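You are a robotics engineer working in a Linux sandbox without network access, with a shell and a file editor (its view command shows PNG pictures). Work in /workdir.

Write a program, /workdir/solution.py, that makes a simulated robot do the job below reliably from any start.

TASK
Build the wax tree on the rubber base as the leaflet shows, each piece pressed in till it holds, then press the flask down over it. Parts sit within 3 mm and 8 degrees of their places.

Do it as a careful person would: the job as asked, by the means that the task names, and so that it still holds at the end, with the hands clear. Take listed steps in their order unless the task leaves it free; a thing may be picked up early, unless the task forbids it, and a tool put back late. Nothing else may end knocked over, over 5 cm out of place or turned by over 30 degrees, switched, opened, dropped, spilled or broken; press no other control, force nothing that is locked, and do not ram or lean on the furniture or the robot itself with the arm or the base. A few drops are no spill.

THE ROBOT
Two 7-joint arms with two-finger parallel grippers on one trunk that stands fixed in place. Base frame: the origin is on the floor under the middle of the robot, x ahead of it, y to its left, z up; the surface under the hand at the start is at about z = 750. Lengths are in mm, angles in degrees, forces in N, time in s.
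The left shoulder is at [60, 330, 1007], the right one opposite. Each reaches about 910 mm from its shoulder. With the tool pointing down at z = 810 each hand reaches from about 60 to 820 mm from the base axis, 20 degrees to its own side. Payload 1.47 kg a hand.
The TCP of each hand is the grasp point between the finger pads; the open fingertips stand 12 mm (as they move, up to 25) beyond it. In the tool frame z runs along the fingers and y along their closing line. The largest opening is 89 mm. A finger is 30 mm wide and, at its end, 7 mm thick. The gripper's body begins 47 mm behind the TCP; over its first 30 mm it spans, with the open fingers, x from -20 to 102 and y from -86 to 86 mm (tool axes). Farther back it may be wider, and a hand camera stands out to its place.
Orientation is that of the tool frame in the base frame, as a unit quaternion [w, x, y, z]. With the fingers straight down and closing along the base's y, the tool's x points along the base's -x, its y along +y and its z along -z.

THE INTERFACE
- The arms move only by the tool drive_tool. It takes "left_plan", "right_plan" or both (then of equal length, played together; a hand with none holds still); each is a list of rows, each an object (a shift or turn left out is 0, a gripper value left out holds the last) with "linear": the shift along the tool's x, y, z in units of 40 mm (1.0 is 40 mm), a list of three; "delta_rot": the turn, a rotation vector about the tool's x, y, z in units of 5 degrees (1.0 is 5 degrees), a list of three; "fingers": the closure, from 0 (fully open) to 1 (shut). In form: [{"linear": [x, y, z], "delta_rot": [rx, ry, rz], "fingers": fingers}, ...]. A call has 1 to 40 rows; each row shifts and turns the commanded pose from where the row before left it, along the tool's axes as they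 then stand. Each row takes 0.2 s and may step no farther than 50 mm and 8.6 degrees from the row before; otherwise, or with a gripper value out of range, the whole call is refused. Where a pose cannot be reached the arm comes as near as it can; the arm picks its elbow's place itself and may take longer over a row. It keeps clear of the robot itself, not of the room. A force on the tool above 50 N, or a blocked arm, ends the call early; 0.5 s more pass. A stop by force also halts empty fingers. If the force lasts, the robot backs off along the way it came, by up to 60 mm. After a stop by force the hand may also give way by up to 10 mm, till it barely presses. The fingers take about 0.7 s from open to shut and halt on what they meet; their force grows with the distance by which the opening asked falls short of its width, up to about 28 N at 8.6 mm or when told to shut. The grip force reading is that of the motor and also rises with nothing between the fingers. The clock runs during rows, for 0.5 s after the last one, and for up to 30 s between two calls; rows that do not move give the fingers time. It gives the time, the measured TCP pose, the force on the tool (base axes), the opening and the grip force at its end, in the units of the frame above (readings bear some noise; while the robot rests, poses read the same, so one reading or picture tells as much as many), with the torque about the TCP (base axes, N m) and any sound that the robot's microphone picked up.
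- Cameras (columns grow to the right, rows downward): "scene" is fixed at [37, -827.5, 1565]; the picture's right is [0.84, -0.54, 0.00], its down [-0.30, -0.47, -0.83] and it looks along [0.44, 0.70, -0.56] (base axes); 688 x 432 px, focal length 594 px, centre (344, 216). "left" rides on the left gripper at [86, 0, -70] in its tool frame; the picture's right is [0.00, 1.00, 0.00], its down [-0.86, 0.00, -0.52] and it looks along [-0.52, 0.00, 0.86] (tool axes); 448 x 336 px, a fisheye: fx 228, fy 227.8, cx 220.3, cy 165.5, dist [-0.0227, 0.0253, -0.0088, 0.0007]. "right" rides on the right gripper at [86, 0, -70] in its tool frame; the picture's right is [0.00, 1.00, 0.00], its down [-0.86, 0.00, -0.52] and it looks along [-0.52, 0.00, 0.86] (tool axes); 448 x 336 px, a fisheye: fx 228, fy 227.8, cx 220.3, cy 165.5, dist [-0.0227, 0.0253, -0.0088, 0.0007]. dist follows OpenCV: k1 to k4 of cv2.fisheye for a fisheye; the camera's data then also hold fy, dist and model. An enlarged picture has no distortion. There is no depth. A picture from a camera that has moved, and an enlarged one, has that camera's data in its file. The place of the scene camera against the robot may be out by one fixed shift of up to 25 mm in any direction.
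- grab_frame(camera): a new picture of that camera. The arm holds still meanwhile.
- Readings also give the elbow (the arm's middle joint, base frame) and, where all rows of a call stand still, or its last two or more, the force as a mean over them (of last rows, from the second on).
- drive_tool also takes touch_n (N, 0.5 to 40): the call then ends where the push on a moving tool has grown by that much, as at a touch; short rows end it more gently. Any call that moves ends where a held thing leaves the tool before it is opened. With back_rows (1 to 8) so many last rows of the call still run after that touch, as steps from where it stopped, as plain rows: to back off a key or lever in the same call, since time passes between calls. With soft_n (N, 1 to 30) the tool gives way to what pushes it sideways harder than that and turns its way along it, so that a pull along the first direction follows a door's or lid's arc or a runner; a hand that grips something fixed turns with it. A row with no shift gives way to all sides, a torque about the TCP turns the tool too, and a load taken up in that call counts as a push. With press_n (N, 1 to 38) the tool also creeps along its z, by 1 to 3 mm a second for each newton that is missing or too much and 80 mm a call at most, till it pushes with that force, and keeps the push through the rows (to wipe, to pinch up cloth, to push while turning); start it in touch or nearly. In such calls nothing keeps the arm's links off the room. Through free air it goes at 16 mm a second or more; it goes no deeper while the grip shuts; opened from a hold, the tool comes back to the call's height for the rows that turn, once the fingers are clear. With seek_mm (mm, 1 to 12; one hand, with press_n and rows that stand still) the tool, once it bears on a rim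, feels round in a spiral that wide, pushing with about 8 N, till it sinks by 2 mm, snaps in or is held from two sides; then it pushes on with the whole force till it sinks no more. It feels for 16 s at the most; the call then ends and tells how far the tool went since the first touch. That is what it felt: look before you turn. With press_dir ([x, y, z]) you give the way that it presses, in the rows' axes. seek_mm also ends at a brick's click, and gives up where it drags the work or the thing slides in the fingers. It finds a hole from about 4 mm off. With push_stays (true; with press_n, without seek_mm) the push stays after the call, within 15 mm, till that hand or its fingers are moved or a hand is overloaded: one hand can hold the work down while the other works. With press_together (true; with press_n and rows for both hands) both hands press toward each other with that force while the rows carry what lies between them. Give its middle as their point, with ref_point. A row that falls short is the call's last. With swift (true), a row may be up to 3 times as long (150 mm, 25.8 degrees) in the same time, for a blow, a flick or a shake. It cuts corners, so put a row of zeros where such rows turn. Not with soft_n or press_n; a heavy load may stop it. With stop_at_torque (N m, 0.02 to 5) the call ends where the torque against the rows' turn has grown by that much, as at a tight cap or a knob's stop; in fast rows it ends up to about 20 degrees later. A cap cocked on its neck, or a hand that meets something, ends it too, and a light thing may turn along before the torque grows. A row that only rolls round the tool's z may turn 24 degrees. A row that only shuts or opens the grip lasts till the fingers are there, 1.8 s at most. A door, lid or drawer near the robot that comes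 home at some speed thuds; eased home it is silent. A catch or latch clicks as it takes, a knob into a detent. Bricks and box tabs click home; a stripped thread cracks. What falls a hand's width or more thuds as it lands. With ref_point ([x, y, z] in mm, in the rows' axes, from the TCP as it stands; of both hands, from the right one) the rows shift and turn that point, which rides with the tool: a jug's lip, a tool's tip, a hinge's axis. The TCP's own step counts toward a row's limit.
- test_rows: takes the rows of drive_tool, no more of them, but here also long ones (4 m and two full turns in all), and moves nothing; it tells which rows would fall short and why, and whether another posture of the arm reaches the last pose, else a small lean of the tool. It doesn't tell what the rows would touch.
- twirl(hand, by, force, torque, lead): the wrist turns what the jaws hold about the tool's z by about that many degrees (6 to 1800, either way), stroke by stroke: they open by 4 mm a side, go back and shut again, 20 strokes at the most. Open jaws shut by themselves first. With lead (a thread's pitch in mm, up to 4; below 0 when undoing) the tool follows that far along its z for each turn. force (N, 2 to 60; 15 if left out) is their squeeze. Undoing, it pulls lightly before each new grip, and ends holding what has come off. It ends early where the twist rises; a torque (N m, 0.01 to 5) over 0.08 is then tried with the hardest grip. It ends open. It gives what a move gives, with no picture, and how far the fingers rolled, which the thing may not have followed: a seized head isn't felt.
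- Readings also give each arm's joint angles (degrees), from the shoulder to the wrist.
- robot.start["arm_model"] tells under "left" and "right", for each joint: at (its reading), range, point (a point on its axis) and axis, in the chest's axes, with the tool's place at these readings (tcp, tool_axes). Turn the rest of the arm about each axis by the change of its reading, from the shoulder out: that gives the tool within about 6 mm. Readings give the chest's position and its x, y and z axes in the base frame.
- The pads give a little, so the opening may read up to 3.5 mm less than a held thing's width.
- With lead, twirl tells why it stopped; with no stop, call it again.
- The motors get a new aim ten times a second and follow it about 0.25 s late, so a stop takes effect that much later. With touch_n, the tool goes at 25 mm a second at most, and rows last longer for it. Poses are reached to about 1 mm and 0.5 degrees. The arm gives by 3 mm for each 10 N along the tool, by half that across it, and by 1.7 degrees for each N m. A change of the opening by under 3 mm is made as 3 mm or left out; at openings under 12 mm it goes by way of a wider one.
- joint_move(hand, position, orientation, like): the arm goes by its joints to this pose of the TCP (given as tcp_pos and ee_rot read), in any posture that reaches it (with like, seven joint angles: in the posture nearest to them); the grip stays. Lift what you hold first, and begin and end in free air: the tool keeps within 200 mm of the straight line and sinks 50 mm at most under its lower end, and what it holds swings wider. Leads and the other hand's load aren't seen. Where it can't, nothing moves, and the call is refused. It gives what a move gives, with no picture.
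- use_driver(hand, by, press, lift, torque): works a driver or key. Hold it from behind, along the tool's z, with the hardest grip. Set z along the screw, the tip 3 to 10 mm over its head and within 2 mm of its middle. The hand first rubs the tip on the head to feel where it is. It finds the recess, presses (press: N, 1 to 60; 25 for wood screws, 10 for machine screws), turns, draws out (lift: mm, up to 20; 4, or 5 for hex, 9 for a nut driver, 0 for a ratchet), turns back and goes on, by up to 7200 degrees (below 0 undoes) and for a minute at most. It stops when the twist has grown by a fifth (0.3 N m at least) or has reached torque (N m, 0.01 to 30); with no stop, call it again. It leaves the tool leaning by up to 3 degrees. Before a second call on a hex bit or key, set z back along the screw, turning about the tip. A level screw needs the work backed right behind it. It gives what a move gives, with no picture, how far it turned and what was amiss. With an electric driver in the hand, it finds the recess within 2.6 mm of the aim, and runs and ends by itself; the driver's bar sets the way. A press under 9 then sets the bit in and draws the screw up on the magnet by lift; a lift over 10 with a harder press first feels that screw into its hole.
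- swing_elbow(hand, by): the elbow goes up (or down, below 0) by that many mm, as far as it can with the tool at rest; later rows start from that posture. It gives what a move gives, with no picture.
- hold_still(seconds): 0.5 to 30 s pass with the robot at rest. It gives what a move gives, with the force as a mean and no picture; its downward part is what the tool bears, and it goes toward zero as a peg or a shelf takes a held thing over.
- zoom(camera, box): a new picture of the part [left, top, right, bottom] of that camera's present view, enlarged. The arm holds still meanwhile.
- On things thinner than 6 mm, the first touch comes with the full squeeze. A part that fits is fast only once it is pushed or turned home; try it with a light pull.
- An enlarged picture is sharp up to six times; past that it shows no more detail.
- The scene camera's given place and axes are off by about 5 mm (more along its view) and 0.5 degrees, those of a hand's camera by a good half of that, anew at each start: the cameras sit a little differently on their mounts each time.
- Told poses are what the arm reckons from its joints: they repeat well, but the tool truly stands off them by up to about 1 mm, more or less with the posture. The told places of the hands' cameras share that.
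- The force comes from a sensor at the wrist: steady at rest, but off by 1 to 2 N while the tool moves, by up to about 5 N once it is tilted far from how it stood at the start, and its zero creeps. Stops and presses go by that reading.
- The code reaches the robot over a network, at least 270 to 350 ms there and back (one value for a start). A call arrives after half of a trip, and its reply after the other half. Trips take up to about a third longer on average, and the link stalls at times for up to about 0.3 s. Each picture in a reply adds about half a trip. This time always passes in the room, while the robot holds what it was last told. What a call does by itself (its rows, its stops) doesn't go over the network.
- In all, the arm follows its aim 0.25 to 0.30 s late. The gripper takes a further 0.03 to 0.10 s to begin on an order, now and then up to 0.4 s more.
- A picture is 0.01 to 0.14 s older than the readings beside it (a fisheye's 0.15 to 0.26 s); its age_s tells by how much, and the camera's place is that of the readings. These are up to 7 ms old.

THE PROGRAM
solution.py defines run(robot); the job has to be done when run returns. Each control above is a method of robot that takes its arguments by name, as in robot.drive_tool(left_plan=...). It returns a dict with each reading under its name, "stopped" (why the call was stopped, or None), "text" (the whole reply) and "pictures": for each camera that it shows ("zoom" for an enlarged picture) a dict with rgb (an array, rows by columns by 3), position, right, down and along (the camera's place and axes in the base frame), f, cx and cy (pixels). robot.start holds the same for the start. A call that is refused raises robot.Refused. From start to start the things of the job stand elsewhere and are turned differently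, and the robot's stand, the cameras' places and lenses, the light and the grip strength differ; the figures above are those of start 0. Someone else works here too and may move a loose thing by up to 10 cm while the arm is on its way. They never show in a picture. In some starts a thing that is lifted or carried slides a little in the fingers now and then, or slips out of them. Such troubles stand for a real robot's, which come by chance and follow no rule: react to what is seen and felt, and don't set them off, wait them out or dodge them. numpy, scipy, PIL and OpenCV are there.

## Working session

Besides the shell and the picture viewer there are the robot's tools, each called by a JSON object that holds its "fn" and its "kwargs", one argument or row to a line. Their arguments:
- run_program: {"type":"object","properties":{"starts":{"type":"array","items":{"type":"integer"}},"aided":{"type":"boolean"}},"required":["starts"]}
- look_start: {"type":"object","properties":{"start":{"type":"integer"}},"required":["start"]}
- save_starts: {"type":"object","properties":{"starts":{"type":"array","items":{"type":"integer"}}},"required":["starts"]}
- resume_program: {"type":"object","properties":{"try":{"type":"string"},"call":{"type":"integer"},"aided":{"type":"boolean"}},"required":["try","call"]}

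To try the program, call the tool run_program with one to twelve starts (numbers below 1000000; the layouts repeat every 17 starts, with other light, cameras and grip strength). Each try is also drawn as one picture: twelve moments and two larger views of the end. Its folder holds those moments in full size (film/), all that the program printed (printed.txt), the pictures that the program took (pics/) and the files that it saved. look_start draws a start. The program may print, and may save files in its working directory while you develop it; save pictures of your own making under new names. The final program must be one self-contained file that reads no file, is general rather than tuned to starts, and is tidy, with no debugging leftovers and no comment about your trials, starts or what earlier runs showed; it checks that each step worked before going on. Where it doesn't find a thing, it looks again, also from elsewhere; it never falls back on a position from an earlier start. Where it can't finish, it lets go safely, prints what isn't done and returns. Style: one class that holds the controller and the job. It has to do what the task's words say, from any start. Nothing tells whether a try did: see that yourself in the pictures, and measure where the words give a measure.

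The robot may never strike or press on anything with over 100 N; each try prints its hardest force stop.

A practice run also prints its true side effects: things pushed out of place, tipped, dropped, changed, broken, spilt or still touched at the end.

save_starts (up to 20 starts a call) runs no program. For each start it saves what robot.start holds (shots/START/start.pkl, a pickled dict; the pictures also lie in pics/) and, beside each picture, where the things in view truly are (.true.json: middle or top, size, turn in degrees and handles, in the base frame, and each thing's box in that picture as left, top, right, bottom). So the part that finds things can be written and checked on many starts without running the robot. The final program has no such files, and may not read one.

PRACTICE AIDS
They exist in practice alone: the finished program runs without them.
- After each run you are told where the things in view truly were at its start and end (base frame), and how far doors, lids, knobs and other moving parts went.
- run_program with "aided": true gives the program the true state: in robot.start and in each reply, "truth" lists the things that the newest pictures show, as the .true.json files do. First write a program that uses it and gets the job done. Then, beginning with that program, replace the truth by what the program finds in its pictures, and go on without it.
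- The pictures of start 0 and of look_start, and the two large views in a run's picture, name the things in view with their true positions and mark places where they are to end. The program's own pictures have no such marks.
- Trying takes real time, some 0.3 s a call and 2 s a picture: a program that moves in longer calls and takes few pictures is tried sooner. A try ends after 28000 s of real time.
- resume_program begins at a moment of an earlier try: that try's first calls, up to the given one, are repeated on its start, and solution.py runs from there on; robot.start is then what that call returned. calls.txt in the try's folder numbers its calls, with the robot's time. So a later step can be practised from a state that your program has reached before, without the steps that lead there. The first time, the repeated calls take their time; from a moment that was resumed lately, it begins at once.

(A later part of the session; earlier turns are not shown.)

```bash
cd /workdir && cat src/e3_plan.py src/e4_handle.py
```

```text
    # ------------------------------------------------------------ planning

    def plan(self, thing, goals, choose=grasps):
        """The best hand and grasp to take a thing from where it lies to one of the goal poses; None if there is none."""
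        ways = choose(thing)
        if not (ways and len(goals)):
            return None
        tools = np.array([way.tool for way in ways])
        others, own = self.obstacles(without=thing), apply(thing.pose, thing.shape.skin)
        room = self.swept_room([shift(rise * Z) @ tools @ shift(-back * Z) for back, rise in ((0, 0), (15, 0), (35, 0), (45, 40))], ways[0].opening, np.vstack([others, own]))
        usable = np.flatnonzero((room > LEAST_ROOM) & (clearance(tools, ways[0].width + 2, own) > 0))
        options, snags = [], self.snags_at(middle(thing))
        for hand in self.hands if len(usable) else []:
            taking, comfort = self.working_postures(hand, tools[usable])
            merit = np.array([ways[index].merit for index in usable]) + room_merit(room[usable])
            merit += self.random.uniform(0, min(1.5 * snags, 4), len(merit))
            option = self.placing(hand, thing.kind, inverse(thing.pose) @ tools[usable], ways[0].width, goals, others, merit, comfort)
            if option:
                options.append(Record(**vars(option), grasp=ways[usable[option.index]], choose=choose,
                                      taking=taking[option.index], room=room[usable[option.index]]))
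        return max(options, key=lambda option: option.merit + 1.5 * option.hand.side + self.random.uniform(0, 4 * snags), default=None)

    def snags_at(self, spot):
        """How often something has failed at a spot; the more often, the more the next plan is left to chance."""
        return sum(np.linalg.norm(spot - other) < 25 for other in self.snags)

    def placing(self, hand, kind, holds, width, goals, points, merit=(0,), comfort=(90,)):
        """The best of the ways to bring a part, with the tool at one of these holds on it, to one of the goals."""
        hold, goal = (index.ravel() for index in np.indices((len(holds), len(goals))))
        places = goals[goal] @ holds[hold]
        fitting = (places[:, 2, 2] < 0.05) & (places[:, 2, 0] > -0.55) & (np.take(comfort, hold) >= LEAST_EASE)
        hold, goal, places = hold[fitting], goal[fitting], places[fitting]
        if not len(places):
            return None
        room = self.swept_room([places, shift(12 * Z) @ places, places @ shift(-15 * Z)], release_opening(width), points)
        merit = np.take(merit, hold) + room_merit(room)
        ranked = np.flatnonzero(room > LEAST_ROOM)
        ranked = ranked[np.argsort(-merit[ranked], kind='stable')]
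        for batch in (ranked[first:first + 120] for first in range(0, len(ranked), 120)):
            joints, easy = self.working_postures(hand, places[batch], 170 if kind == 'flask' else 70)
            easy = np.minimum(easy, np.take(comfort, hold[batch]))
            total = np.where(easy >= LEAST_EASE, merit[batch] + 0.3 * np.minimum(easy, 15), -np.inf)
            if np.isfinite(total.max()):
                best = batch[total.argmax()]
                return Record(hand=hand, index=hold[best], goal=goals[goal[best]], putting=joints[total.argmax()],
                              merit=total.max(), there=room[best], comfort=easy[total.argmax()])
        return None

    def swept_room(self, stages, opening, points):
        """The least room that each tool pose has over the stages of its way."""
        least = np.full(len(stages[0]), np.inf)
        for tools in stages:
            free = least > 0
            if free.any():
                least[free] = np.minimum(least[free], self.room(tools[free], opening, points))
        return least

    def working_postures(self, hand, tools, rise=70):
        """Postures for these poses, and their ease there and a little higher up; less if the wrist flips on the way down."""
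        joints, comfort = postures(hand.arm, tools, self.wall)
        higher, reached = solve_arm(hand.arm, shift(rise * Z) @ tools, joints, 12)
        highest, in_reach = solve_arm(hand.arm, shift(190 * Z) @ tools, higher, 12)
        flip = np.abs(highest - joints)[:, 4] * in_reach
        return joints, np.min([comfort, np.where(reached, ease(hand.arm, higher, self.wall), -1000), 35 - flip / 2], axis=0)

    def ease_of_taking(self, tools, opening, points):
        """For each tool pose how easily one of the hands gets there."""
        comfort = np.max([self.working_postures(hand, tools)[1] for hand in self.hands], axis=0)
        return np.minimum(comfort, 10 * self.room(tools, opening, points))

    def ease_from_above(self, spot, yaws):
        """For each yaw how easily a hand comes down on a spot with its fingers closing along that yaw."""
        pitches = np.array([0, 15, 30] * 2)
        tools = np.array([shift(spot) @ turn(Z, yaw + side) @ turn(Y, pitch) @ turn(Y, 180)
                          for yaw in yaws for side, pitch in zip([90] * 3 + [-90] * 3, pitches)])
        comfort = np.max([self.working_postures(hand, tools)[1] + 2 * hand.side for hand in self.hands], axis=0)
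        comfort = np.minimum(comfort, self.room(tools, 20, np.zeros((1, 3)), 30))
        return (np.minimum(comfort, 15).reshape(len(yaws), -1) - 0.1 * pitches).max(axis=1)

    def best_heading(self):
        """The heading of the tree that is nearest to the leaflet's and has all its cups within easy reach."""
        yaws = np.arange(-90, 90, 10)
        comfort = np.min([self.ease_from_above(apply(self.tree.pose, cup + 135 * Z), yaws) for cup in CUPS], axis=0)
        return yaws[np.argmax(comfort - 0.03 * np.abs(yaws))]

    def seat(self, number):
        """The pose, on the base, of the part of that number."""
        bearer, place = SEATS[number]
        return self.tree.parts[bearer][1] @ shift(place)

    def seats(self, number, period):
        """The poses of a part in the seat of that number, turned by each multiple of the period."""
        return np.array([self.tree.pose @ self.seat(number) @ turn(Z, yaw) for yaw in range(0, 360, period)])

    def rests(self, kind, number, least_room):
        """The poses in which a part may be left loosely in a seat, to be taken again from above with that much room."""
        goals = shift((8 if kind == 'stem' else 2.2) * Z) @ self.seats(number, 15)
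        if kind not in RINGS:
            return goals
        ways = top_grasps(thing_at(kind, shift(LOOSE * Z), 0), *FACES[kind], (90,), (0,), (0, -4, 4, -8, 8))
        tools, points = (self.seats(number, 15)[:, None] @ np.array([way.tool for way in ways])).reshape(-1, 4, 4), self.obstacles()
        taking, leaving = (self.room(tools, opening, points).reshape(len(goals), -1)
                           for opening in (ways[0].opening, release_opening(ways[0].width)))
        home = np.where(goals[:, :3, 0] @ goals[0, :3, 0] > 0, 0, len(goals) // 2)
        comfort = self.ease_from_above(goals[0, :3, 3] + 45 * Z, [heading(goal[:3, 0]) for goal in goals])
        return goals[(comfort >= min(comfort.max() - 2, 8)) & np.any((taking > least_room) & (leaving[home] > min(least_room, 1)), axis=1)]

    def routes(self, thing):
        """The moves that bring a thing on, the best first: their aim, seat, grasps and goal poses."""
        kind, number = thing.kind, len(self.tree.parts)
        if stands(thing):
            homes = self.seats(number, max(thing.shape.period, 15))
            if thing.seat == number:
                yield 'home', number, grasps, homes[[np.argmax(homes[:, :3, 0] @ thing.pose[:3, 0])]]
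            yield 'home', number, grasps, homes
        if thing.seat:
            return
        if self.snags_at(middle(thing)) % 3 == 2 and not stands(thing):
            yield 'table', None, rough_grasps, self.free_places(thing)
        spares = [later for later in range(len(SEATS) - 1, number, -1) if SEATS[later][0] == SEATS[number][0] and kind in RINGS]
        seats = [number] * (kind != 'flask') + [later for later in spares if BUILD_ORDER[later] in RINGS]
        for least_room, seat in itertools.product((1.6, LEAST_ROOM) if kind in RINGS else (0,), seats):
            for choose in [grasps] + [rough_grasps] * bool(stands(thing)):
                yield 'seat', seat, choose, self.rests(kind, seat, least_room)
        if not (kind in RINGS and stands(thing)):
            for choose in (grasps, rough_grasps, end_grasps, corner_grasps):
                yield 'table', None, choose, self.free_places(thing)

    def route(self, thing):
        """The plan for a thing's next move; None if it has none.  A ring or the stem may first have to be laid flat or drawn out."""
        ring, snags, sweep = thing.kind in RINGS, self.snags_at(middle(thing)), None
        fallen = not (thing.seat or stands(thing) and self.on_board(thing)) if ring else thing.kind == 'stem' and not stands(thing)
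        if fallen and ring and on_edge(thing):
            sweep = self.plan_topple(thing) if snags % 2 == stands(thing) else None
        elif fallen and ring and snags % 3 == 2:
            sweep = self.plan_drag(thing)
        if sweep:
            return sweep
        for aim, seat, choose, goals in self.routes(thing):
            plan = self.plan(thing, goals, choose)
            if plan:
                return Record(**vars(plan), aim=aim, seat=seat, goals=goals)
        if fallen:
            return self.plan_topple(thing) if ring and on_edge(thing) else self.plan_drag(thing)
        return None

    def plan_sweep(self, thing, tools, way, sinking):
        """The best hand and pose to take the fingers along a way, after sinking by so much; None if there is none."""
        stages = [shift(part * way + rise * Z) @ tools for part in np.linspace(0, 1, 5) for rise in (0, 30, 60)]
        room = self.swept_room(stages, LEAST_OPENING, self.obstacles(without=thing))
        tools, room, options = tools[room > 0], room[room > 0], []
        for hand in self.hands if len(tools) else []:
            joints, comfort = self.working_postures(hand, tools)
            comfort = np.minimum(comfort, self.working_postures(hand, shift(way) @ tools)[1])
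            merit = room_merit(room) + 0.3 * np.minimum(comfort, 15) + self.random.uniform(0, self.snags_at(middle(thing)), len(tools))
            options += [Record(aim='drag', hand=hand, tool=tools[index], way=way, sinking=sinking, taking=joints[index], merit=merit[index])
                        for index in np.flatnonzero(comfort >= LEAST_EASE)]
        return max(options, key=lambda option: option.merit, default=None)

    def plan_topple(self, ring):
        """A sweep that lays flat a ring that stands on its edge; None if there is none."""
        way = 40 * unit(ring.pose[:3, 0] * [1, 1, 0])
        for tools in (pushers(ring), shift(3 * Z) @ hooks(ring, way)):
            plans = [self.plan_sweep(ring, shift(-side * way / 2) @ tools, side * way, 0) for side in (1, -1)]
            if any(plans):
                return max(filter(None, plans), key=lambda plan: plan.merit)
        return None

    def plan_drag(self, thing):
        """A sweep that drags a lying ring, or rolls the stem, to where there is more room; None if there is none."""
        points = self.obstacles(without=thing)
        yaws = heading(thing.pose[:3, 2]) + np.array([90, -90]) if thing.kind == 'stem' else range(0, 360, 15)
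        ways = np.array([apply(turn(Z, yaw), length * X) for yaw in yaws for length in (40, 70, 100, 140, 180)])
        paths = apply(thing.pose, RING_CENTRE * Z) + ways[:, None] * np.linspace(0, 1, 25)[:, None]
        gaps = self.gaps(paths, points)
        clear = (gaps.min(axis=1) > min(gaps[0, 0] - 1, 20)) & (paths[:, -1, 0] > min(self.near_edge(), paths[0, 0, 0]))
        ways, ends = ways[clear], paths[clear, -1]
        merit = [np.mean(self.ease_of_taking(shift(end + 20 * Z) @ DOWNWARD, 28, points) > LEAST_EASE)
                 - np.linalg.norm(end[:2] - WORK_SPOT) / 500 - np.linalg.norm(way) / 1000 for way, end in zip(ways, ends)]
        merit = merit + self.random.uniform(0, 0.1 * self.snags_at(middle(thing)), len(ways))
        plans = (self.plan_sweep(thing, hooks(thing, way), way, HOOKING.get(thing.kind, 10)) for way in ways[np.argsort(-merit)])
        return next(filter(None, plans), None)

    def near_edge(self):
        """The least x at which the table is sure to bear a thing."""
        return max(MAP[board_cells(self.wood)][:, 0].min(initial=520) + 30, 380)

    def gaps(self, spots, points):
        """How far spots on the table are from the points and from the leaflet's foot."""
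        if self.leaflet is not None:
            points = np.vstack([points, apply(self.leaflet, np.linspace(-Y, Y, 200) * LEAFLET_WIDTH / 2)])
        return cKDTree(points[:, :2]).query(spots[..., :2])[0]

    def free_places(self, thing):
        """Poses of a thing as it lies, or of the flask on end, on clear spots of the table where it is easy to take."""
        points = self.obstacles(without=thing)
        spots = np.array([(x, y, TABLE) for x in np.arange(self.near_edge(), min(660, self.front), 20) for y in range(-200, 330, 20)])
        merit = np.minimum(self.gaps(spots, points), 85) - 0.05 * np.linalg.norm(spots[:, :2] - WORK_SPOT, axis=1)
        merit[np.linalg.norm((spots - middle(thing))[:, :2], axis=1) < 30] -= 25
        poses = FLASK_ENDS if thing.kind == 'flask' else [shift([*-middle(thing)[:2], -lowest(thing)]) @ thing.pose]
        goals = []
        for _ in range(3):
            spot = spots[merit.argmax()]
            merit[np.linalg.norm(spots - spot, axis=1) < 70] = -np.inf
            goals += [shift(spot) @ turn(Z, yaw) @ pose for yaw in range(0, 360, 30) for pose in poses]
        goals = np.array(goals)
        if thing.kind == 'flask' or stands(thing):
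            return goals
        grasp = max(grasps(thing), key=lambda grasp: grasp.merit - 5 * grasp.tool[2, 0])
        comfort = self.ease_of_taking(goals @ inverse(thing.pose) @ grasp.tool, grasp.opening, points)
        return goals[comfort >= min(comfort.max(), 10)]

    # ------------------------------------------------------------ watching the work

    def held_body(self, hand, doubt, slip=np.eye(4)):
        """The hand's load, after a slip between the pads, as a body that may have slid or swung by so much more."""
        load = hand.load
        play = np.array(PLAY['faces' if load.by_faces else 'wall' if load.kind == 'flask' else 'round'])
        return body([(sunk(load.shape, load.sunk), shift(-load.spot) @ load.sure_grip)], hand.pose @ shift(load.spot) @ slip,
                    doubt * play, hand.pose[:3, :3])

    def holds(self, hand):
        return hand.load is not None and hand.opening > hand.load.width / 2

    def foot(self, hand):
        """Where the load's lower end is, as seen from the base."""
        return (inverse(self.tree.pose) @ hand.pose @ hand.load.grip)[:3, 3]

    def note_grip(self, hand, held, views):
        """Notes the load's fitted pose, after a wider search if it fits badly; tells whether the load was found.
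< truncated lines 232-239 >
...       if unclear or not self.holds(hand):
            return self.holds(hand)
        if held.match < 0.5 and len(views) > 1:
            slips += [shift((x, 0, z)) for x in (-7, 0, 7) for z in (-16, -8, 0, 8)]
        if held.match < 0.93 and load.kind in RINGS and not (load.by_faces or load.sunk):
            slips += [turn(Y, swing) for swing in (-90, 90, 180)]
        least = max(held.support, 0) + held.count * (0.15 if load.by_faces else 0.08)
        for guess in (self.held_body(hand, np.array([4, 1.5, 4, 1.5, 4, 1.5]), slip) for slip in slips):
            fit([guess, body(self.tree.parts, self.tree.pose, 0)], views, narrowing(8))
            if guess.support > least:
                held, least = guess, guess.support
        if held.support <= 0 or held.match < 0.3:
            return False
        load.grip = inverse(hand.pose) @ held.pose @ held.parts[0][1]
        if len(views) > 1 or np.abs(difference(load.sure_grip, load.grip) / [2, 2, 2, 3, 3, 3]).max() > 1:
            load.sure_grip = load.grip
        return True

    def examine(self, hand):
        """Finds how the load sits between the fingers, as far as that shows; tells whether it is still there."""
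        load = hand.load
        if self.holds(hand) and not load.by_faces:
            view = self.look(hand, apply(hand.pose @ load.grip, load.shape.middle), 3 * load.shape.middle[2] + 10)
            held = self.held_body(hand, 1)
            fit([held], [view], narrowing(4))
            self.note_grip(hand, held, [view])
        return self.holds(hand)

    def fit_tree(self, views, doubt, others=()):
        """Fits the tree, which may have slid by so much, along with other bodies; tells whether it is there."""
        tree = self.tree
        before = tree.pose
        tree.pose, tree.doubt = upright(before, [*before[:2, 3], TABLE]), np.array([doubt, doubt, 0.3, 0.1, 0.1, doubt])
        seated = [thing for thing in self.things if thing.seat]
        for thing in seated:
            thing.doubt = np.array([doubt, doubt, 0.5, 3, 3, 8])
        fit([tree, *seated, *others], views, narrowing(3 * doubt))
        for thing in seated:
            thing.pose = upright(thing.pose, apply(tree.pose @ self.seat(thing.seat), LOOSE * Z))
        return tree.match > TREE_MATCH

    def sight_up(self, hand, size, doubt):
        """Fits the load and the tree in this hand's picture and the watching hand's; tells whether both are there."""
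        spot, watcher = (hand.pose @ hand.load.grip)[:3, 3], self.other(hand)
        views = [self.look(hand, spot, size)]
        if watcher.station == 'watching':
            views.append(self.look(watcher, spot, size))
            views[1].doubt = 3
            fit([body(self.tree.parts, self.tree.pose, 0)], views[1:], narrowing(8))
        held = self.held_body(hand, 1.5)
        there = self.fit_tree(views, doubt, [held])
        views[-1].doubt = 0
        return there and self.note_grip(hand, held, views)

    def tree_stays(self, hand):
        """Whether the tree is still in its place, as far as the loaded hand's camera can tell."""
        view = self.look(hand, apply(self.tree.pose, 50 * Z), 200)
        showing = outlines(view, [(shape, self.tree.pose @ pose) for shape, pose in self.tree.parts])
        return sum(len(points) for points, _ in showing) < 150 or self.fit_tree([view], 4, [self.held_body(hand, 0)])

    def search_tree(self, hands):
        """Looks from above for the tree, which may have been moved and turned; tells whether it was found."""
        before = self.tree.pose
        for hand, offset in itertools.product(hands, SURVEY_OFFSETS):
            spot = before[:3, 3] + np.multiply(offset, [1, 1, 0])
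            self.park(self.other(hand))
            if not self.overlook(hand, spot):
                continue
            view = self.look(hand, spot, 420)
            screen_off(view, self.leaflet_screens())
            found = upright(before, find_base(view).pose[:3, 3])
            guesses = [body(self.tree.parts, found @ turn(Z, yaw), (3, 3, 0.3, 0.1, 0.1, 6)) for yaw in range(-180, 180, 12)]
            for guess in guesses:
                fit([guess], [view], (5, 3, 2))
            best = max(guesses, key=lambda guess: guess.match - 3e-4 * abs(difference(before, guess.pose)[5]))
            if best.match > 0.5:
                for thing in self.things:
                    thing.pose = best.pose @ inverse(before) @ thing.pose if thing.seat else thing.pose
                self.tree.pose = best.pose
                return self.fit_tree([self.look(hand, apply(best.pose, 50 * Z), 200)], 2)
        return False

    def sight_thing(self, hand, thing, doubt):
        """Fits a thing afresh in a close picture; tells whether it still is about where it was."""
        before, view = thing.pose, self.look(hand, middle(thing), 3 * thing.shape.middle[2] + 20 + 40 * bool(thing.seat))
        if thing.seat and thing.kind != 'flask':
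            return self.fit_tree([view], max(doubt, 1.7)) and thing.match > 0.4
        on_table = thing.kind == 'flask' and not thing.seat
        thing.doubt = doubt * np.array([1.5, 1.5, 0.4, 0.1, 0.1, 1.5] if on_table else [1, 1, 2, 3, 3, 3])
        fit([thing], [view], narrowing(4 * doubt))
        if not thing.seat:
            self.settle(thing, view)
        return thing.match > 0.5 and np.abs(difference(before, thing.pose)).max() < 15

    # ------------------------------------------------------------ handling

    def pick(self, thing, plan):
        """Shuts the fingers on a thing as planned; tells whether they hold it."""
        hand, grasp = plan.hand, plan.grasp
        self.park(self.other(hand))
        if not self.cruise(hand, grasp.tool @ shift(-45 * Z), plan.taking):
            return False
        self.set_opening(hand, grasp.opening)
        if not self.come_down(hand, grasp.tool @ shift(-45 * Z)):
            return False
        for back, doubt in ((15, 2), (2 * grasp.rests, 0.7)):
            if not self.sight_thing(hand, thing, doubt):
                return False
            grasp = min(plan.choose(thing), key=lambda other: np.abs(difference(grasp.tool, other.tool)).sum())
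            touched = not self.glide(hand, grasp.tool @ shift(-back * Z), step=4, touch_n=TOUCH)
            if apply(inverse(grasp.tool), hand.pose[:3, 3])[2] < -back - (2 if touched else 5):
                self.glide(hand, hand.pose @ shift(-30 * Z), step=8)
                return False
        if grasp.rests:
            self.lower(hand, 6, step=0.5)
        spot = apply(inverse(hand.pose), grasp.spot) * [1, 0, 1]
        grip = shift(spot - apply(inverse(grasp.tool), grasp.spot)) @ inverse(grasp.tool) @ thing.pose
        self.set_opening(hand, 0)
        hand.load = Record(kind=thing.kind, shape=thing.shape, width=grasp.width, by_faces=thing.kind in RINGS and grasp.width < 15,
                           spot=spot, grip=grip, first_grip=grip, sure_grip=grip, source=thing.pose, sunk=0)
        self.things = [other for other in self.things if other is not thing]
        return self.holds(hand)

    def lift(self, hand):
        """Lifts the load clear and sees how it sits; tells whether it came along."""
        load = hand.load
        load.sunk, foot = 0, self.foot(hand)
        rise = max(25, TREE_HEIGHT - foot[2]) if load.kind == 'flask' and np.hypot(*foot[:2]) < FLASK_RADIUS else 25
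        return self.holds(hand) and self.glide(hand, shift(rise * Z) @ hand.pose, step=5) and self.examine(hand)

    def twist(self, hand, goal):
        """Turns a load that stands in its seat to the goal's yaw; tells whether there was room for that."""
        now = hand.pose @ hand.load.grip
        axis, yaw = shift(now[:3, 3]), wrapped(heading(goal[:3, 0]) - heading(now[:3, 0]))
        tools = np.array([axis @ turn(Z, part) @ inverse(axis) @ hand.pose for part in np.linspace(0, yaw, int(abs(yaw) / 6.5) + 2)[1:]])
        joints, reached = solve_arm(hand.arm, tools, [hand.joints] * len(tools))
        return (reached.all() and ease(hand.arm, joints, self.wall).min() > 0
                and self.room(tools, hand.opening, self.obstacles()).min() > 0 and self.glide(hand, *tools))

    def insert(self, hand, number, goal, joints):
        """Brings the load into a seat, as far as the goal or as it goes without force; tells whether it is in."""
        load, place = hand.load, inverse(self.tree.pose) @ goal
        depth = self.seat(number)[2, 3] + DEPTHS[load.kind] - place[2, 3]

        def over(height):
            return shift((depth + height) * Z) @ self.tree.pose @ place @ inverse(load.grip)

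        def fits():
            return (np.linalg.norm(difference(hand.pose, over(0))[3:]) < 12
                    and self.room(over(-6)[None], release_opening(load.width), self.obstacles())[0] > -3)

        size, heights = (170, [155, 100, 45, 6]) if load.kind == 'flask' else (80, [20, 6])
        heights += [HOVER] * 4
        if not (self.cruise(hand, over(heights[0]), joints) and self.tree_stays(hand) and self.come_down(hand, over(heights[0]))):
            return False
        if load.kind != 'flask':
            self.watch(hand, over(HOVER))
        for above, below in zip(heights, heights[1:]):
            if not (self.sight_up(hand, size + 2 * min(above, 35), 2 if above > 6 else 1) and fits()):
                return False
            miss = difference(hand.pose @ load.grip, over(above) @ load.grip)
            if not self.glide(hand, over(above), over(below), step=5, touch_n=TOUCH):
                return False
            if above == HOVER and np.abs(miss[:2]).max() < 0.5 and abs(miss[2]) < 1.5:
                break
        self.lower(hand, HOVER + depth, force=SEATING)
        load.sunk = (over(0) - hand.pose)[2, 3] * ('tier' not in load.kind)
        return self.snapped or self.sight_up(hand, size + 10, 1.7) and self.sits(hand, number)

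    def sits(self, hand, number):
        """Whether the load's lower end is in the seat of that number; the more off its middle it seems, the deeper it has to be."""
        offset = self.foot(hand) - self.seat(number)[:3, 3]
        aside = max(np.hypot(*offset[:2]), 1.5)
        return aside < 3 and -3 < offset[2] < DEPTHS[hand.load.kind] - aside

    def press(self, hand, number):
        """Pushes a part down till it snaps into the seat of that number, unless it gives way.

        A part snaps only when it is in line with its seat; a cup bends outward under the push, so a ring is leaned along with it.
        """
        kind, place, first = BUILD_ORDER[number], self.seat(number), hand.pose
        on_arm, foot = np.hypot(*place[:2, 3]) > 1, self.tree.pose @ place @ turn(Z, heading(place[:3, 3]))
        rows = rows_through([first, foot @ turn(Y, BEND * on_arm) @ inverse(foot) @ first], 1) + [{}] * 8
        for force in PRESSES[kind] * np.array([1, HARDER]):
            if (self.snapped or hand.pose[2, 3] < first[2, 3] - DEPTHS[kind] - 3
                    or self.drive(hand, rows, press_n=float(force), press_dir=(-hand.pose[2, :3]).tolist())['stopped']):
                break

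    def press_flask(self, hand):
        """Presses the flask home with a fingertip on each side of its rim.

        The arm yields outward under the push, so the fingertips stand side by side as seen from its shoulder.
        """
        above = apply(self.tree.pose @ self.seat(-1), (FLASK_LENGTH + DEPTHS['flask'] + fingertip(STRADDLE) + 35) * Z)
        outward = shift(above) @ turn(Z, heading(above - hand.arm.points[0]))
        choices = np.array(list(itertools.product((0, 6, 12, 24), range(0, 360, 15))))
        tools = np.array([outward @ turn(Y, -lean) @ turn(Z, yaw) @ turn(X, 180) @ shift(35 * Z) for lean, yaw in choices])
        joints, comfort = self.working_postures(hand, tools)
        best = np.argmax(np.minimum(comfort, self.room(tools, STRADDLE, self.obstacles())) - 0.1 * np.abs(wrapped(choices, 180)).sum(axis=1))
        if comfort[best] < 0 or not self.travel(hand, shift(20 * Z) @ tools[best], joints[best]):
            return
        self.set_opening(hand, STRADDLE)
        if self.glide(hand, tools[best], step=8) and self.lower(hand, DEPTHS['flask'] + 4):
            self.press(hand, -1)
        any(self.glide(hand, shift(20 * Z) @ tools[best], step=8) for _ in range(2))

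    def release(self, hand):
        """Opens the fingers a little and draws them back."""
        self.set_opening(hand, release_opening(hand.load.width))
        hand.load = None
        self.glide(hand, hand.pose @ shift(-30 * Z), step=8)

    def drag(self, thing, plan):
        """Sweeps the fingers along the table, through or against a thing; tells whether they went the whole way."""
        hand = plan.hand
        self.park(self.other(hand))
        if not self.cruise(hand, plan.tool, plan.taking):
            return False
        self.set_opening(hand, LEAST_OPENING)
        if not self.come_down(hand, shift(25 * Z) @ plan.tool):
            return False
        self.lower(hand, 25 + plan.sinking, step=1)
        dragged = self.glide(hand, shift(plan.way) @ hand.pose, step=5, touch_n=BUMP)
        self.glide(hand, shift(30 * Z) @ hand.pose, step=5)
        thing.pose = shift((hand.pose - plan.tool)[:3, 3] * [1, 1, 0] * (not stands(thing))) @ thing.pose
        return dragged

    def set_down(self, hand, goal, joints):
        """Puts the load on the table; tells whether it got there."""
        load = hand.load

        def over(height):
            tool = goal @ inverse(load.grip)
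            return shift((TABLE + height - self.extremes(hand, tool)[:, 2].min()) * Z) @ tool

        if not self.travel(hand, over(25), joints):
            return False
        if self.examine(hand) and np.linalg.norm(difference(hand.pose, over(25))[3:]) < 20:
            self.glide(hand, over(25), over(8), step=5, touch_n=TOUCH)
        self.lower(hand, 35)
        self.things.append(thing_at(load.kind, hand.pose @ load.grip, 1))
        self.release(hand)
        return True

    def recover(self, hand):
        """Frees the hand after a move that failed; what it still holds is put on the table."""
        load = hand.load
        if load and hand.opening > EMPTY:
            self.park(self.other(hand))
            goals = self.free_places(thing_at(load.kind, load.source, 1))
            for grip in (load.grip, load.first_grip):
                way = self.placing(hand, load.kind, inverse(grip)[None], load.width, goals, self.obstacles())
                if way and self.set_down(hand, way.goal @ inverse(grip) @ load.grip, way.putting):
                    return
            if self.set_down(hand, load.source @ inverse(load.first_grip) @ load.grip, None):
                return
            any(self.lower(hand, 75, step=2) for _ in range(6))
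        if load:
            self.things.append(thing_at(load.kind, laid(load.kind, hand.pose[:3, 3], 0, 90), 1))
            self.release(hand)
```

```bash
cd /workdir && cat src/e1_control.py src/e2_map.py
```

```text
# ---------------------------------------------------------------- the controller and the job

BUILD_ORDER = ['base', 'stem', 'red tier', *['band'] * 5, 'yellow tier', *['signet'] * 5, 'dome', 'flask']
CUPS = [apply(turn(Z, yaw), CUP_CIRCLE * X) + (CUP_HEIGHT - PEG_DEPTH) * Z for yaw in (0, 72, -72, 144, -144)]
# For each part the earlier one that bears it, and its place on that.
SEATS = [None, (0, 7.5 * Z), (0, 37.5 * Z), *((2, cup) for cup in CUPS), (2, 46.4 * Z), *((8, cup) for cup in CUPS),
         (8, (46.2 - PEG_DEPTH) * Z), (0, 8 * Z)]
# How far each kind of part goes into its seat.
DEPTHS = {'stem': 16.5, 'red tier': 10, 'yellow tier': 10, 'flask': 13, **dict.fromkeys(RINGS, PEG_DEPTH)}
# How far above its seat a part stands before it is pressed in.
LOOSE = 1.2
# How far above a seat's mouth a part is lined up with it.
HOVER = 2.5
# A finger's corner sinks to the table in a thin ring, but only so much below its aim where it would jam.
HOOKING = {'band': 0.5, 'stem': 2}
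# How freely a load shifts and turns between the pads, along the tool's axes, by what they have hold of.
PLAY = {'faces': (1, 0.1, 1, 2, 3, 0.3), 'wall': (1, 0.3, 1, 0.7, 2, 1), 'round': (1, 0.3, 1, 3, 3, 3)}
# The opening at which both fingertips stand on the flask's rim.
STRADDLE = 74.0
TREE_HEIGHT = 165.0
CRUISE_HEIGHT = TABLE + 215
LOOK_HEIGHT = TABLE + 320
SURVEY_HEIGHT = TABLE + 330
PARKING = {'left': (330, 370), 'right': (240, -560)}
# Camera places (x, y) and elevations from which the whole table shows.
SURVEY = {'right': [(620, -180, 87), (450, -180, 105)],
          'left': [(620, 90, 87), (450, 90, 105), (450, 360, 105), (620, 360, 87)]}
SURVEY_OFFSETS = [(0, 0, 0), (45, -70, -30), (-40, 70, -30)]
# Where on the table both hands work with ease.
WORK_SPOT = (500, 100)
DOWNWARD = np.array([turn(Z, yaw) @ turn(X, 180) for yaw in range(0, 360, 45)])
ATTEMPTS = 20
TOUCH = 3.0
SEATING = 5.0
BUMP = 10.0
# The force that takes each kind of part home, and by how much the last push is harder.
PRESSES = {'red tier': 24, 'yellow tier': 24, 'flask': 22, **dict.fromkeys(['stem', *RINGS], 15)}
HARDER = 1.35
# Under a push a cup bends outward by so many degrees.
BEND = 2.0
TREE_MATCH = 0.4
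LEAST_EASE = 2.0
LEAST_ROOM = 0.4
LEAST_SCORE = {'black': 0.3, 'red': 0.25, 'yellow': 0.22, 'green': 0.25, 'blue': 0.1, 'pink': 0.25, 'grey': 0.35}


class WaxTreeBuilder:
    """Drives both arms, keeps track of what lies on the table, and does the job."""

    def __init__(self, robot):
        self.robot = robot
        self.hands = [Record(name=name, side=side, arm=read_arm(robot.start, name), lens=robot.start['pictures'][name], mount=np.eye(4),
                             bias=np.zeros(3), balance=np.ones(3), calibrated=False, load=None, station=None)
                      for name, side in (('left', 1), ('right', -1))]
        self.wall = 480.0
        self.front = 620.0
        self.leaflet = None
        self.wood = np.zeros(MAP.shape[:2])
        self.things = []
        self.tree = None
        self.snags = []
        self.snapped = False
        self.random = np.random.default_rng(0)
        self.read(robot.start)

    # ------------------------------------------------------------ moving

    def other(self, hand):
        return self.hands[hand is self.hands[0]]

    def read(self, reply):
        for hand in self.hands:
            if f'{hand.name}_tcp_pos' in reply:
                rotation = Rotation.from_quat(np.roll(reply[f'{hand.name}_ee_rot'], -1)).as_matrix()
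                hand.pose = frame(rotation, reply[f'{hand.name}_tcp_pos'])
                hand.joints = np.array(reply[f'{hand.name}_joint angles'])
                hand.opening = reply[f'{hand.name}_opening']
                hand.force = np.array(reply[f'{hand.name}_contact_force'])
        self.snapped |= 'snap' in str(reply.get('heard'))
        return reply

    def drive(self, hand, rows, **options):
        return self.read(self.robot.drive_tool(**{f'{hand.name}_plan': rows}, **options))

    def glide(self, hand, *targets, step=35.0, **options):
        """Moves the tool along straight lines; tells whether it went all the way."""
        rows = rows_through([hand.pose, *targets], step) + [{'linear': [0, 0, 0]}]
        return not any(self.drive(hand, rows[first:first + 40], **options)['stopped'] for first in range(0, len(rows), 40))

    def set_opening(self, hand, opening):
        self.drive(hand, [{'fingers': float(np.clip(1 - opening / FULL_OPENING, 0, 1))}])

    def extremes(self, hand, pose):
        """The outermost points of the hand and its load at a tool pose."""
        points = hand_corners(pose[None], hand.opening)[0]
        return np.vstack([points, apply(pose @ hand.load.grip, hand.load.shape.points)]) if hand.load else points

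    def gate(self, hand, pose):
        """A pose in free air over the given one, drawn in from the leaflet, the wall and the end of the reach."""
        outward = (pose[:3, 3] - 250 * pose[:3, 2] - hand.arm.points[0]) * [1, 1, 0]
        spot = pose[:3, 3] - unit(outward) * max(np.linalg.norm(outward) - 560, 0)
        spread = self.extremes(hand, pose) - pose[:3, 3]
        spot[2] = max(spot[2], CRUISE_HEIGHT - spread[:, 2].min())
        return frame(pose[:3, :3], np.minimum(spot, [self.front, self.wall - max(spread[:, 1].max() + 55, 140), np.inf]))

    def swing(self, hand, target, joints, splits=3):
        """Goes by the joints to a pose in free air; by halves where the way would dip, stray or is refused."""
        like = solve_arm(hand.arm, target[None], [joints])[0][0]
        path = np.linspace(hand.joints, like, 11)
        links, _, tools = arm_chain(hand.arm, path)
        points, elbow = np.vstack([self.extremes(hand, tool) for tool in tools]), links[:, 3, 1]
        off_wall = elbow.max() < max(self.wall - ELBOW_ROOM, elbow[0], elbow[-1]) + 5
        clear = off_wall and points[:, 2].min() > CRUISE_HEIGHT - 30 and np.all(points[:, :2] < [self.front + 110, self.wall - 20])
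        if clear or not splits:
            quaternion = np.roll(Rotation.from_matrix(target[:3, :3]).as_quat(), 1)
            try:
                return not self.read(self.robot.joint_move(hand=hand.name, position=target[:3, 3].tolist(),
                                                           orientation=quaternion.tolist(), like=like.tolist()))['stopped']
            except self.robot.Refused:
                if not splits:
                    return False
        halfway = self.gate(hand, tools[5])
        posture = path[5] if off_wall else postures(hand.arm, halfway[None], self.wall)[0][0]
        return self.swing(hand, halfway, posture, splits - 1) and self.swing(hand, target, like, splits - 1)

    def cruise(self, hand, target, joints=None):
        """Goes up and across to the gate of a pose, in the posture that leads down to those joint angles."""
        if joints is None:
            joints = postures(hand.arm, target[None], self.wall)[0][0]
        leave, hand.station = self.gate(hand, hand.pose), None
        risen = np.abs(difference(hand.pose, leave)).max() < 5 or self.glide(hand, between(hand.pose, leave), leave)
        return risen and self.swing(hand, self.gate(hand, target), joints)

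    def come_down(self, hand, target):
        """Goes from its gate to a pose, with care where things may be in the way."""
        if self.extremes(hand, target)[:, 2].min() > TABLE + FLASK_LENGTH + 20:
            return self.glide(hand, between(target, hand.pose), target)
        return self.glide(hand, between(target, hand.pose)) and self.glide(hand, target, touch_n=BUMP)

    def travel(self, hand, target, joints=None):
        return self.cruise(hand, target, joints) and self.come_down(hand, target)

    def lower(self, hand, distance, step=0.7, force=TOUCH):
        """Lowers the hand gently by that far at the most; tells whether it touched something."""
        count = int(np.clip(np.ceil(distance / step), 1, 38))
        rows = [{'linear': (-hand.pose[2, :3] * distance / count / 40).tolist()}] * count
        return bool(self.drive(hand, rows, touch_n=force)['stopped'])

    def park(self, hand):
        """Takes a hand out of the way, after one that watches it."""
        if self.other(hand).station == 'watching':
            self.park(self.other(hand))
        place = shift((*PARKING[hand.name], CRUISE_HEIGHT + 60)) @ turn(X, 180)
        if hand.station != 'parked' and any(self.travel(hand, place) for _ in range(2)):
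            hand.station = 'parked'

    # ------------------------------------------------------------ looking

    def look(self, hand, spot, size):
        """An enlarged picture, so many mm wide, round a spot."""
        lens = hand.lens
        local = apply(inverse(hand.pose @ CAMERA), spot)
        outward = np.radians(angle_between(local, Z)) * local[:2] / (np.linalg.norm(local[:2]) + 1e-9)
        half = np.clip(lens['f'] * np.arctan(size / 2 / np.linalg.norm(local)), 28, 160)
        middle = np.clip([lens['cx'], lens['cy']] + lens['f'] * outward, half, lens['rgb'].shape[1::-1] - half)
        box = np.int32(np.r_[middle - half, middle + half]).tolist()
        picture = self.robot.zoom(camera=hand.name, box=box)['pictures']['zoom']
        axes = Rotation.from_matrix(np.c_[picture['right'], picture['down'], picture['along']]).as_matrix()
        # A picture's data tell the hand's pose more finely than the readings do, but with a bias against them.
        told = frame(axes, picture['position']) @ inverse(CAMERA)
        hand.bias += 0.4 * ((told - hand.pose)[:3, 3] - hand.bias)
        hand.pose = shift(-hand.bias) @ told
        view = make_view(picture, hand.pose @ CAMERA @ hand.mount, hand.balance)
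        view.tool = hand.pose
        screen_off(view, hand_screens(view.tool, hand.opening, 6) + hand_screens(self.other(hand).pose, self.other(hand).opening))
        if hand.load and hand.load.by_faces:
            view.screens += [(view.tool @ turn(Z, yaw), (-40, hand.opening / 2 - 0.7, 0), (40, hand.opening / 2 + 1, 40)) for yaw in (0, 180)]
        return view

    def calibrate(self, hand):
        """Balances the camera's colours on the table, and finds its place on the hand from the fingertips."""
        view = self.look(hand, apply(hand.pose @ CAMERA, 300 * Z), 600)
        spots = at_height(view, pixel_grid(view), TABLE)
        red, blue = np.median(view.hue[(np.abs(spots[..., 0] - 580) < 90) & view.free], axis=0)
        hand.balance = hand.balance / 3 / np.array([red, 1 - red - blue, blue])
        self.set_opening(hand, 20)
        view = self.look(hand, apply(hand.pose, 12 * Z), 70)
        view.screens, view.doubt, told = [], 3.0, view.pose
        fit([body([(finger_shape(hand.opening), np.eye(4))], view.tool, 0)], [view], (4, 3, 2, 1.2, 0.7, 0.5))
        hand.mount = hand.mount @ inverse(told) @ view.pose
        hand.calibrated = True

    def leaflet_screens(self):
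        return [] if self.leaflet is None else [(self.leaflet @ turn(Y, LEAFLET_LEAN), *LEAFLET_BOX)]

    def fixed_screens(self):
        """The leaflet and the tree: what shows there is no loose part."""
        standing = [(shape, self.tree.pose @ pose) for shape, pose in self.tree.parts[1:]] if self.tree else []
        standing += [(thing.shape, thing.pose) for thing in self.things if thing.seat]
        return self.leaflet_screens() + [(pose, shape.points.min(axis=0) - 4, shape.points.max(axis=0) + 4) for shape, pose in standing]

    def sightings(self, view, flask):
        """The loose things that a view shows."""
        screen_off(view, self.fixed_screens())
        wanted = self.wanted()
        colours = {SHAPES[kind].colour for kind in wanted if kind in RESTING}
        seen = [recognise(view, colour, patch) for colour in sorted(colours) for patch in patches(view, colour)]
        seen += [find_flask(view)] if flask else []
        seen += [find_base(view)] if 'base' in wanted else []
        return [thing for thing in seen if thing.kind in wanted and thing.score > LEAST_SCORE[thing.shape.colour]]

    def wanted(self):
        """The kinds of the parts that are still loose."""
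        return BUILD_ORDER[len(self.tree.parts) if self.tree else 0:]

    def sweep(self, offset):
        """Pictures of the whole table."""
        views = []
        for hand in self.hands[::-1]:
            self.park(self.other(hand))
            for x, y, elevation in SURVEY[hand.name]:
                eye = np.minimum(np.add((x, y, SURVEY_HEIGHT), offset), [np.inf, self.wall - 120, np.inf])
                self.travel(hand, gaze_pose(eye, 0, elevation))
                if not hand.calibrated:
                    self.calibrate(hand)
                self.set_opening(hand, FULL_OPENING)
                views.append(self.look(hand, apply(hand.pose @ CAMERA, 300 * Z), 600))
        return views

    def survey(self):
        """Makes the map anew, and looks again from elsewhere while a part is missing from it."""
        views, seen, known = [], [], self.things
        for offset in SURVEY_OFFSETS:
            latest = self.sweep(offset + self.random.uniform(-20, 20, 3) * bool(known))
            views += latest
            self.leaflet = find_leaflet(views)
            if self.leaflet is not None:
                self.front = apply(self.leaflet, [(0, -LEAFLET_WIDTH / 2, 0), (0, LEAFLET_WIDTH / 2, 0)])[:, 0].min() - 50
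            seen += [thing for view in latest for thing in self.sightings(view, flask=True)]
            self.wall = find_wall(views)
            wood, shown = np.sum([wood_in(view) for view in views], axis=0)
            self.wood = wood / np.maximum(shown, 1)
            self.things = [thing for thing in known if thing.seat]
            for thing in sorted(seen, key=lambda thing: -thing.score) + known:
                alike = [other for other in self.things if other.shape.colour == thing.shape.colour]
                if (sum(other.kind == thing.kind for other in alike) < self.wanted().count(thing.kind)
                        and all(np.linalg.norm((middle(other) - middle(thing))[:2]) > 22 for other in alike)):
                    self.things.append(thing)
            if len(self.things) == len(self.wanted()):
                return

    def refresh(self, view, flask):
        """Renews the part of the map that a view shows."""
        def shown(thing, margin):
            pixels = project(view, apply(thing.pose, thing.shape.skin[::10]))[0]
            return in_picture(view, pixels, margin).all() and sample(np.float32(view.free), pixels).mean() > 0.7

        def outdated(thing):
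            if thing.kind == 'flask' or thing.seat:
                return flask and not thing.seat
            return shown(thing, 25) or any(other.shape.colour == thing.shape.colour
                                           and np.linalg.norm(middle(other) - middle(thing)) < 20 for other in seen)

        seen = [thing for thing in self.sightings(view, flask) if shown(thing, 0)]
        self.things = seen + [thing for thing in self.things if not outdated(thing)]
        wood, cells = wood_in(view)
        self.wood[cells] = wood[cells]
        for thing in seen:
            self.settle(thing, view)

    def on_board(self, thing):
        cell = np.clip(np.round((middle(thing) - MAP[0, 0])[:2] / MAP_CELL), 0, np.array(MAP.shape[:2]) - 1)
        return board_cells(self.wood)[tuple(np.int32(cell))]

    def settle(self, thing, view):
        """Slides a thing along the line of sight, if that is steep, till it rests on the table or a board, where it nearly does."""
        rests = TABLE + (5 if thing.kind == 'band' and thing.pose[2, 2] > 0.7 else BOARD_HEIGHT) * self.on_board(thing)
        if 'tier' in thing.kind:
            rests = TABLE + BOARD_HEIGHT * (lowest(thing) > TABLE + BOARD_HEIGHT / 2)
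            if abs(rests - lowest(thing)) > 5 or 5 < angle_between(thing.pose[:3, 2], Z) < 45:
                return
        ray = middle(thing) - view.pose[:3, 3]
        ray = ray if angle_between(ray, -Z) < 65 else Z
        thing.pose = shift(ray * (rests - lowest(thing)) / ray[2]) @ thing.pose

    def best_lookout(self, hand, tools, merit):
        """Of these poses for looking, the best that is in reach and clear of everything, with its joint angles."""
        other = self.other(hand)
        joints, comfort = postures(hand.arm, tools, self.wall)
        (own, radii), (others, _) = arm_balls(hand.arm, joints), arm_balls(other.arm, other.joints[None])
        apart = (np.linalg.norm(own[:, :, None] - others, axis=3) - radii[:, None] - radii).min(axis=(1, 2))
        merit = merit + np.minimum(comfort, 15) + 0.1 * np.minimum(apart, 70) - 0.02 * np.abs(joints - hand.joints).max(axis=1)
        merit[(comfort < 0) | (apart < 20) | (self.room(tools, FULL_OPENING, self.obstacles(), 30) < 25)] = -np.inf
        return (tools[merit.argmax()], joints[merit.argmax()]) if np.isfinite(merit.max()) else None

    def go_and_look(self, hand, tools, merit):
        lookout = self.best_lookout(hand, tools, merit)
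        if not (lookout and self.travel(hand, *lookout)):
            return False
        if not hand.load and hand.opening < FULL_OPENING - 5:
            self.set_opening(hand, FULL_OPENING)
        return True

    def overlook(self, hand, spot, aside=0):
        """Takes the hand's camera to a place over a spot, at least so far aside; tells whether it could."""
        eyes = [(np.array([*spot[:2], LOOK_HEIGHT]) - apply(turn(Z, azimuth), away * X), azimuth)
                for away in (0, 60, 130, 200) if away >= aside for azimuth in range(0, 360, 30)]
        tools = np.array([gaze_pose(eye, azimuth, 90 - angle_between(spot - eye, -Z)) for eye, azimuth in eyes])
        merit = self.random.uniform(0, 8 * self.snags_at(spot), len(eyes)) - 0.05 * np.linalg.norm([eye - spot for eye, _ in eyes], axis=1)
        return self.go_and_look(hand, tools, merit)

    def watch(self, hand, tool):
        """Takes the other hand's camera to where it will see the lower end of this hand's load, with the tool there."""
        spot, things = apply(tool @ hand.load.grip, 4 * Z), cKDTree(self.obstacles())
        own_sight, tools, merit = unit(spot - (tool @ CAMERA)[:3, 3]), [], []
        for azimuth, elevation in itertools.product(range(0, 360, 15), (22, 32, 42)):
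            way = (turn(Z, azimuth) @ turn(Y, elevation))[:3, 0]
            ray = spot - np.arange(4, 200, 3)[:, None] * way
            gap = min(things.query(ray)[0].min(), clearance(tool[None], hand.opening, ray)[0], 6)
            across = np.linalg.norm(np.cross(way, own_sight))
            if gap < 2.5 or across < 0.5:
                continue
            for distance, (aside, steeper) in itertools.product((240, 310, 390), ((0, 0), (0, 15), (-28, 8), (28, 8))):
                tools.append(gaze_pose(spot - distance * way, azimuth + aside + 180, 180 - elevation - steeper))
                merit.append(2 * gap + 10 * across + 15 * abs(way @ tool[:3, 1]) - 0.04 * distance - 0.2 * elevation - 0.1 * abs(aside))
        if tools and self.go_and_look(self.other(hand), np.array(tools), np.array(merit)):
            self.other(hand).station = 'watching'

    def obstacles(self, without=None):
        """Points all over what stands on the table."""
        clouds = [apply(thing.pose, thing.shape.skin) for thing in self.things if thing is not without]
        boards = board_cells(self.wood)
        rims = boards & ~(cv2.erode(np.uint8(boards), np.ones((3, 3))) > 0)
        clouds += [MAP[boards]] + [MAP[rims] - depth * Z for depth in (4, 8, 12)]
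        if self.tree:
            clouds += [apply(self.tree.pose @ pose, shape.skin) for shape, pose in self.tree.parts]
        return np.vstack(clouds)

    def room(self, tools, opening, points, most=6.0):
        """For each tool pose the least distance from the hand to the points, the table, the leaflet and the wall."""
        corners = hand_corners(tools, opening, first=3)
        least = np.minimum(corners[..., 2] - TABLE - 3, self.wall - 15 - corners[..., 1]).min(axis=1)
        if self.leaflet is not None:
            face = apply(inverse(self.leaflet @ turn(Y, LEAFLET_LEAN)), hand_corners(tools, opening))
            margins = np.where(np.arange(face.shape[1]) < face.shape[1] - corners.shape[1], 2, 10)
            least = np.minimum(least, np.maximum(-margins - face[..., 0], np.abs(face[..., 1]) - LEAFLET_WIDTH / 2 - 60).min(axis=1))
        near = np.linalg.norm(points - tools[:, :3, 3].mean(axis=0), axis=1) < 330 + np.ptp(tools[:, :3, 3], axis=0).max()
        free = least > 0
        least[free] = np.minimum(least[free], clearance(tools[free], opening, points[near], most))
        return least
```

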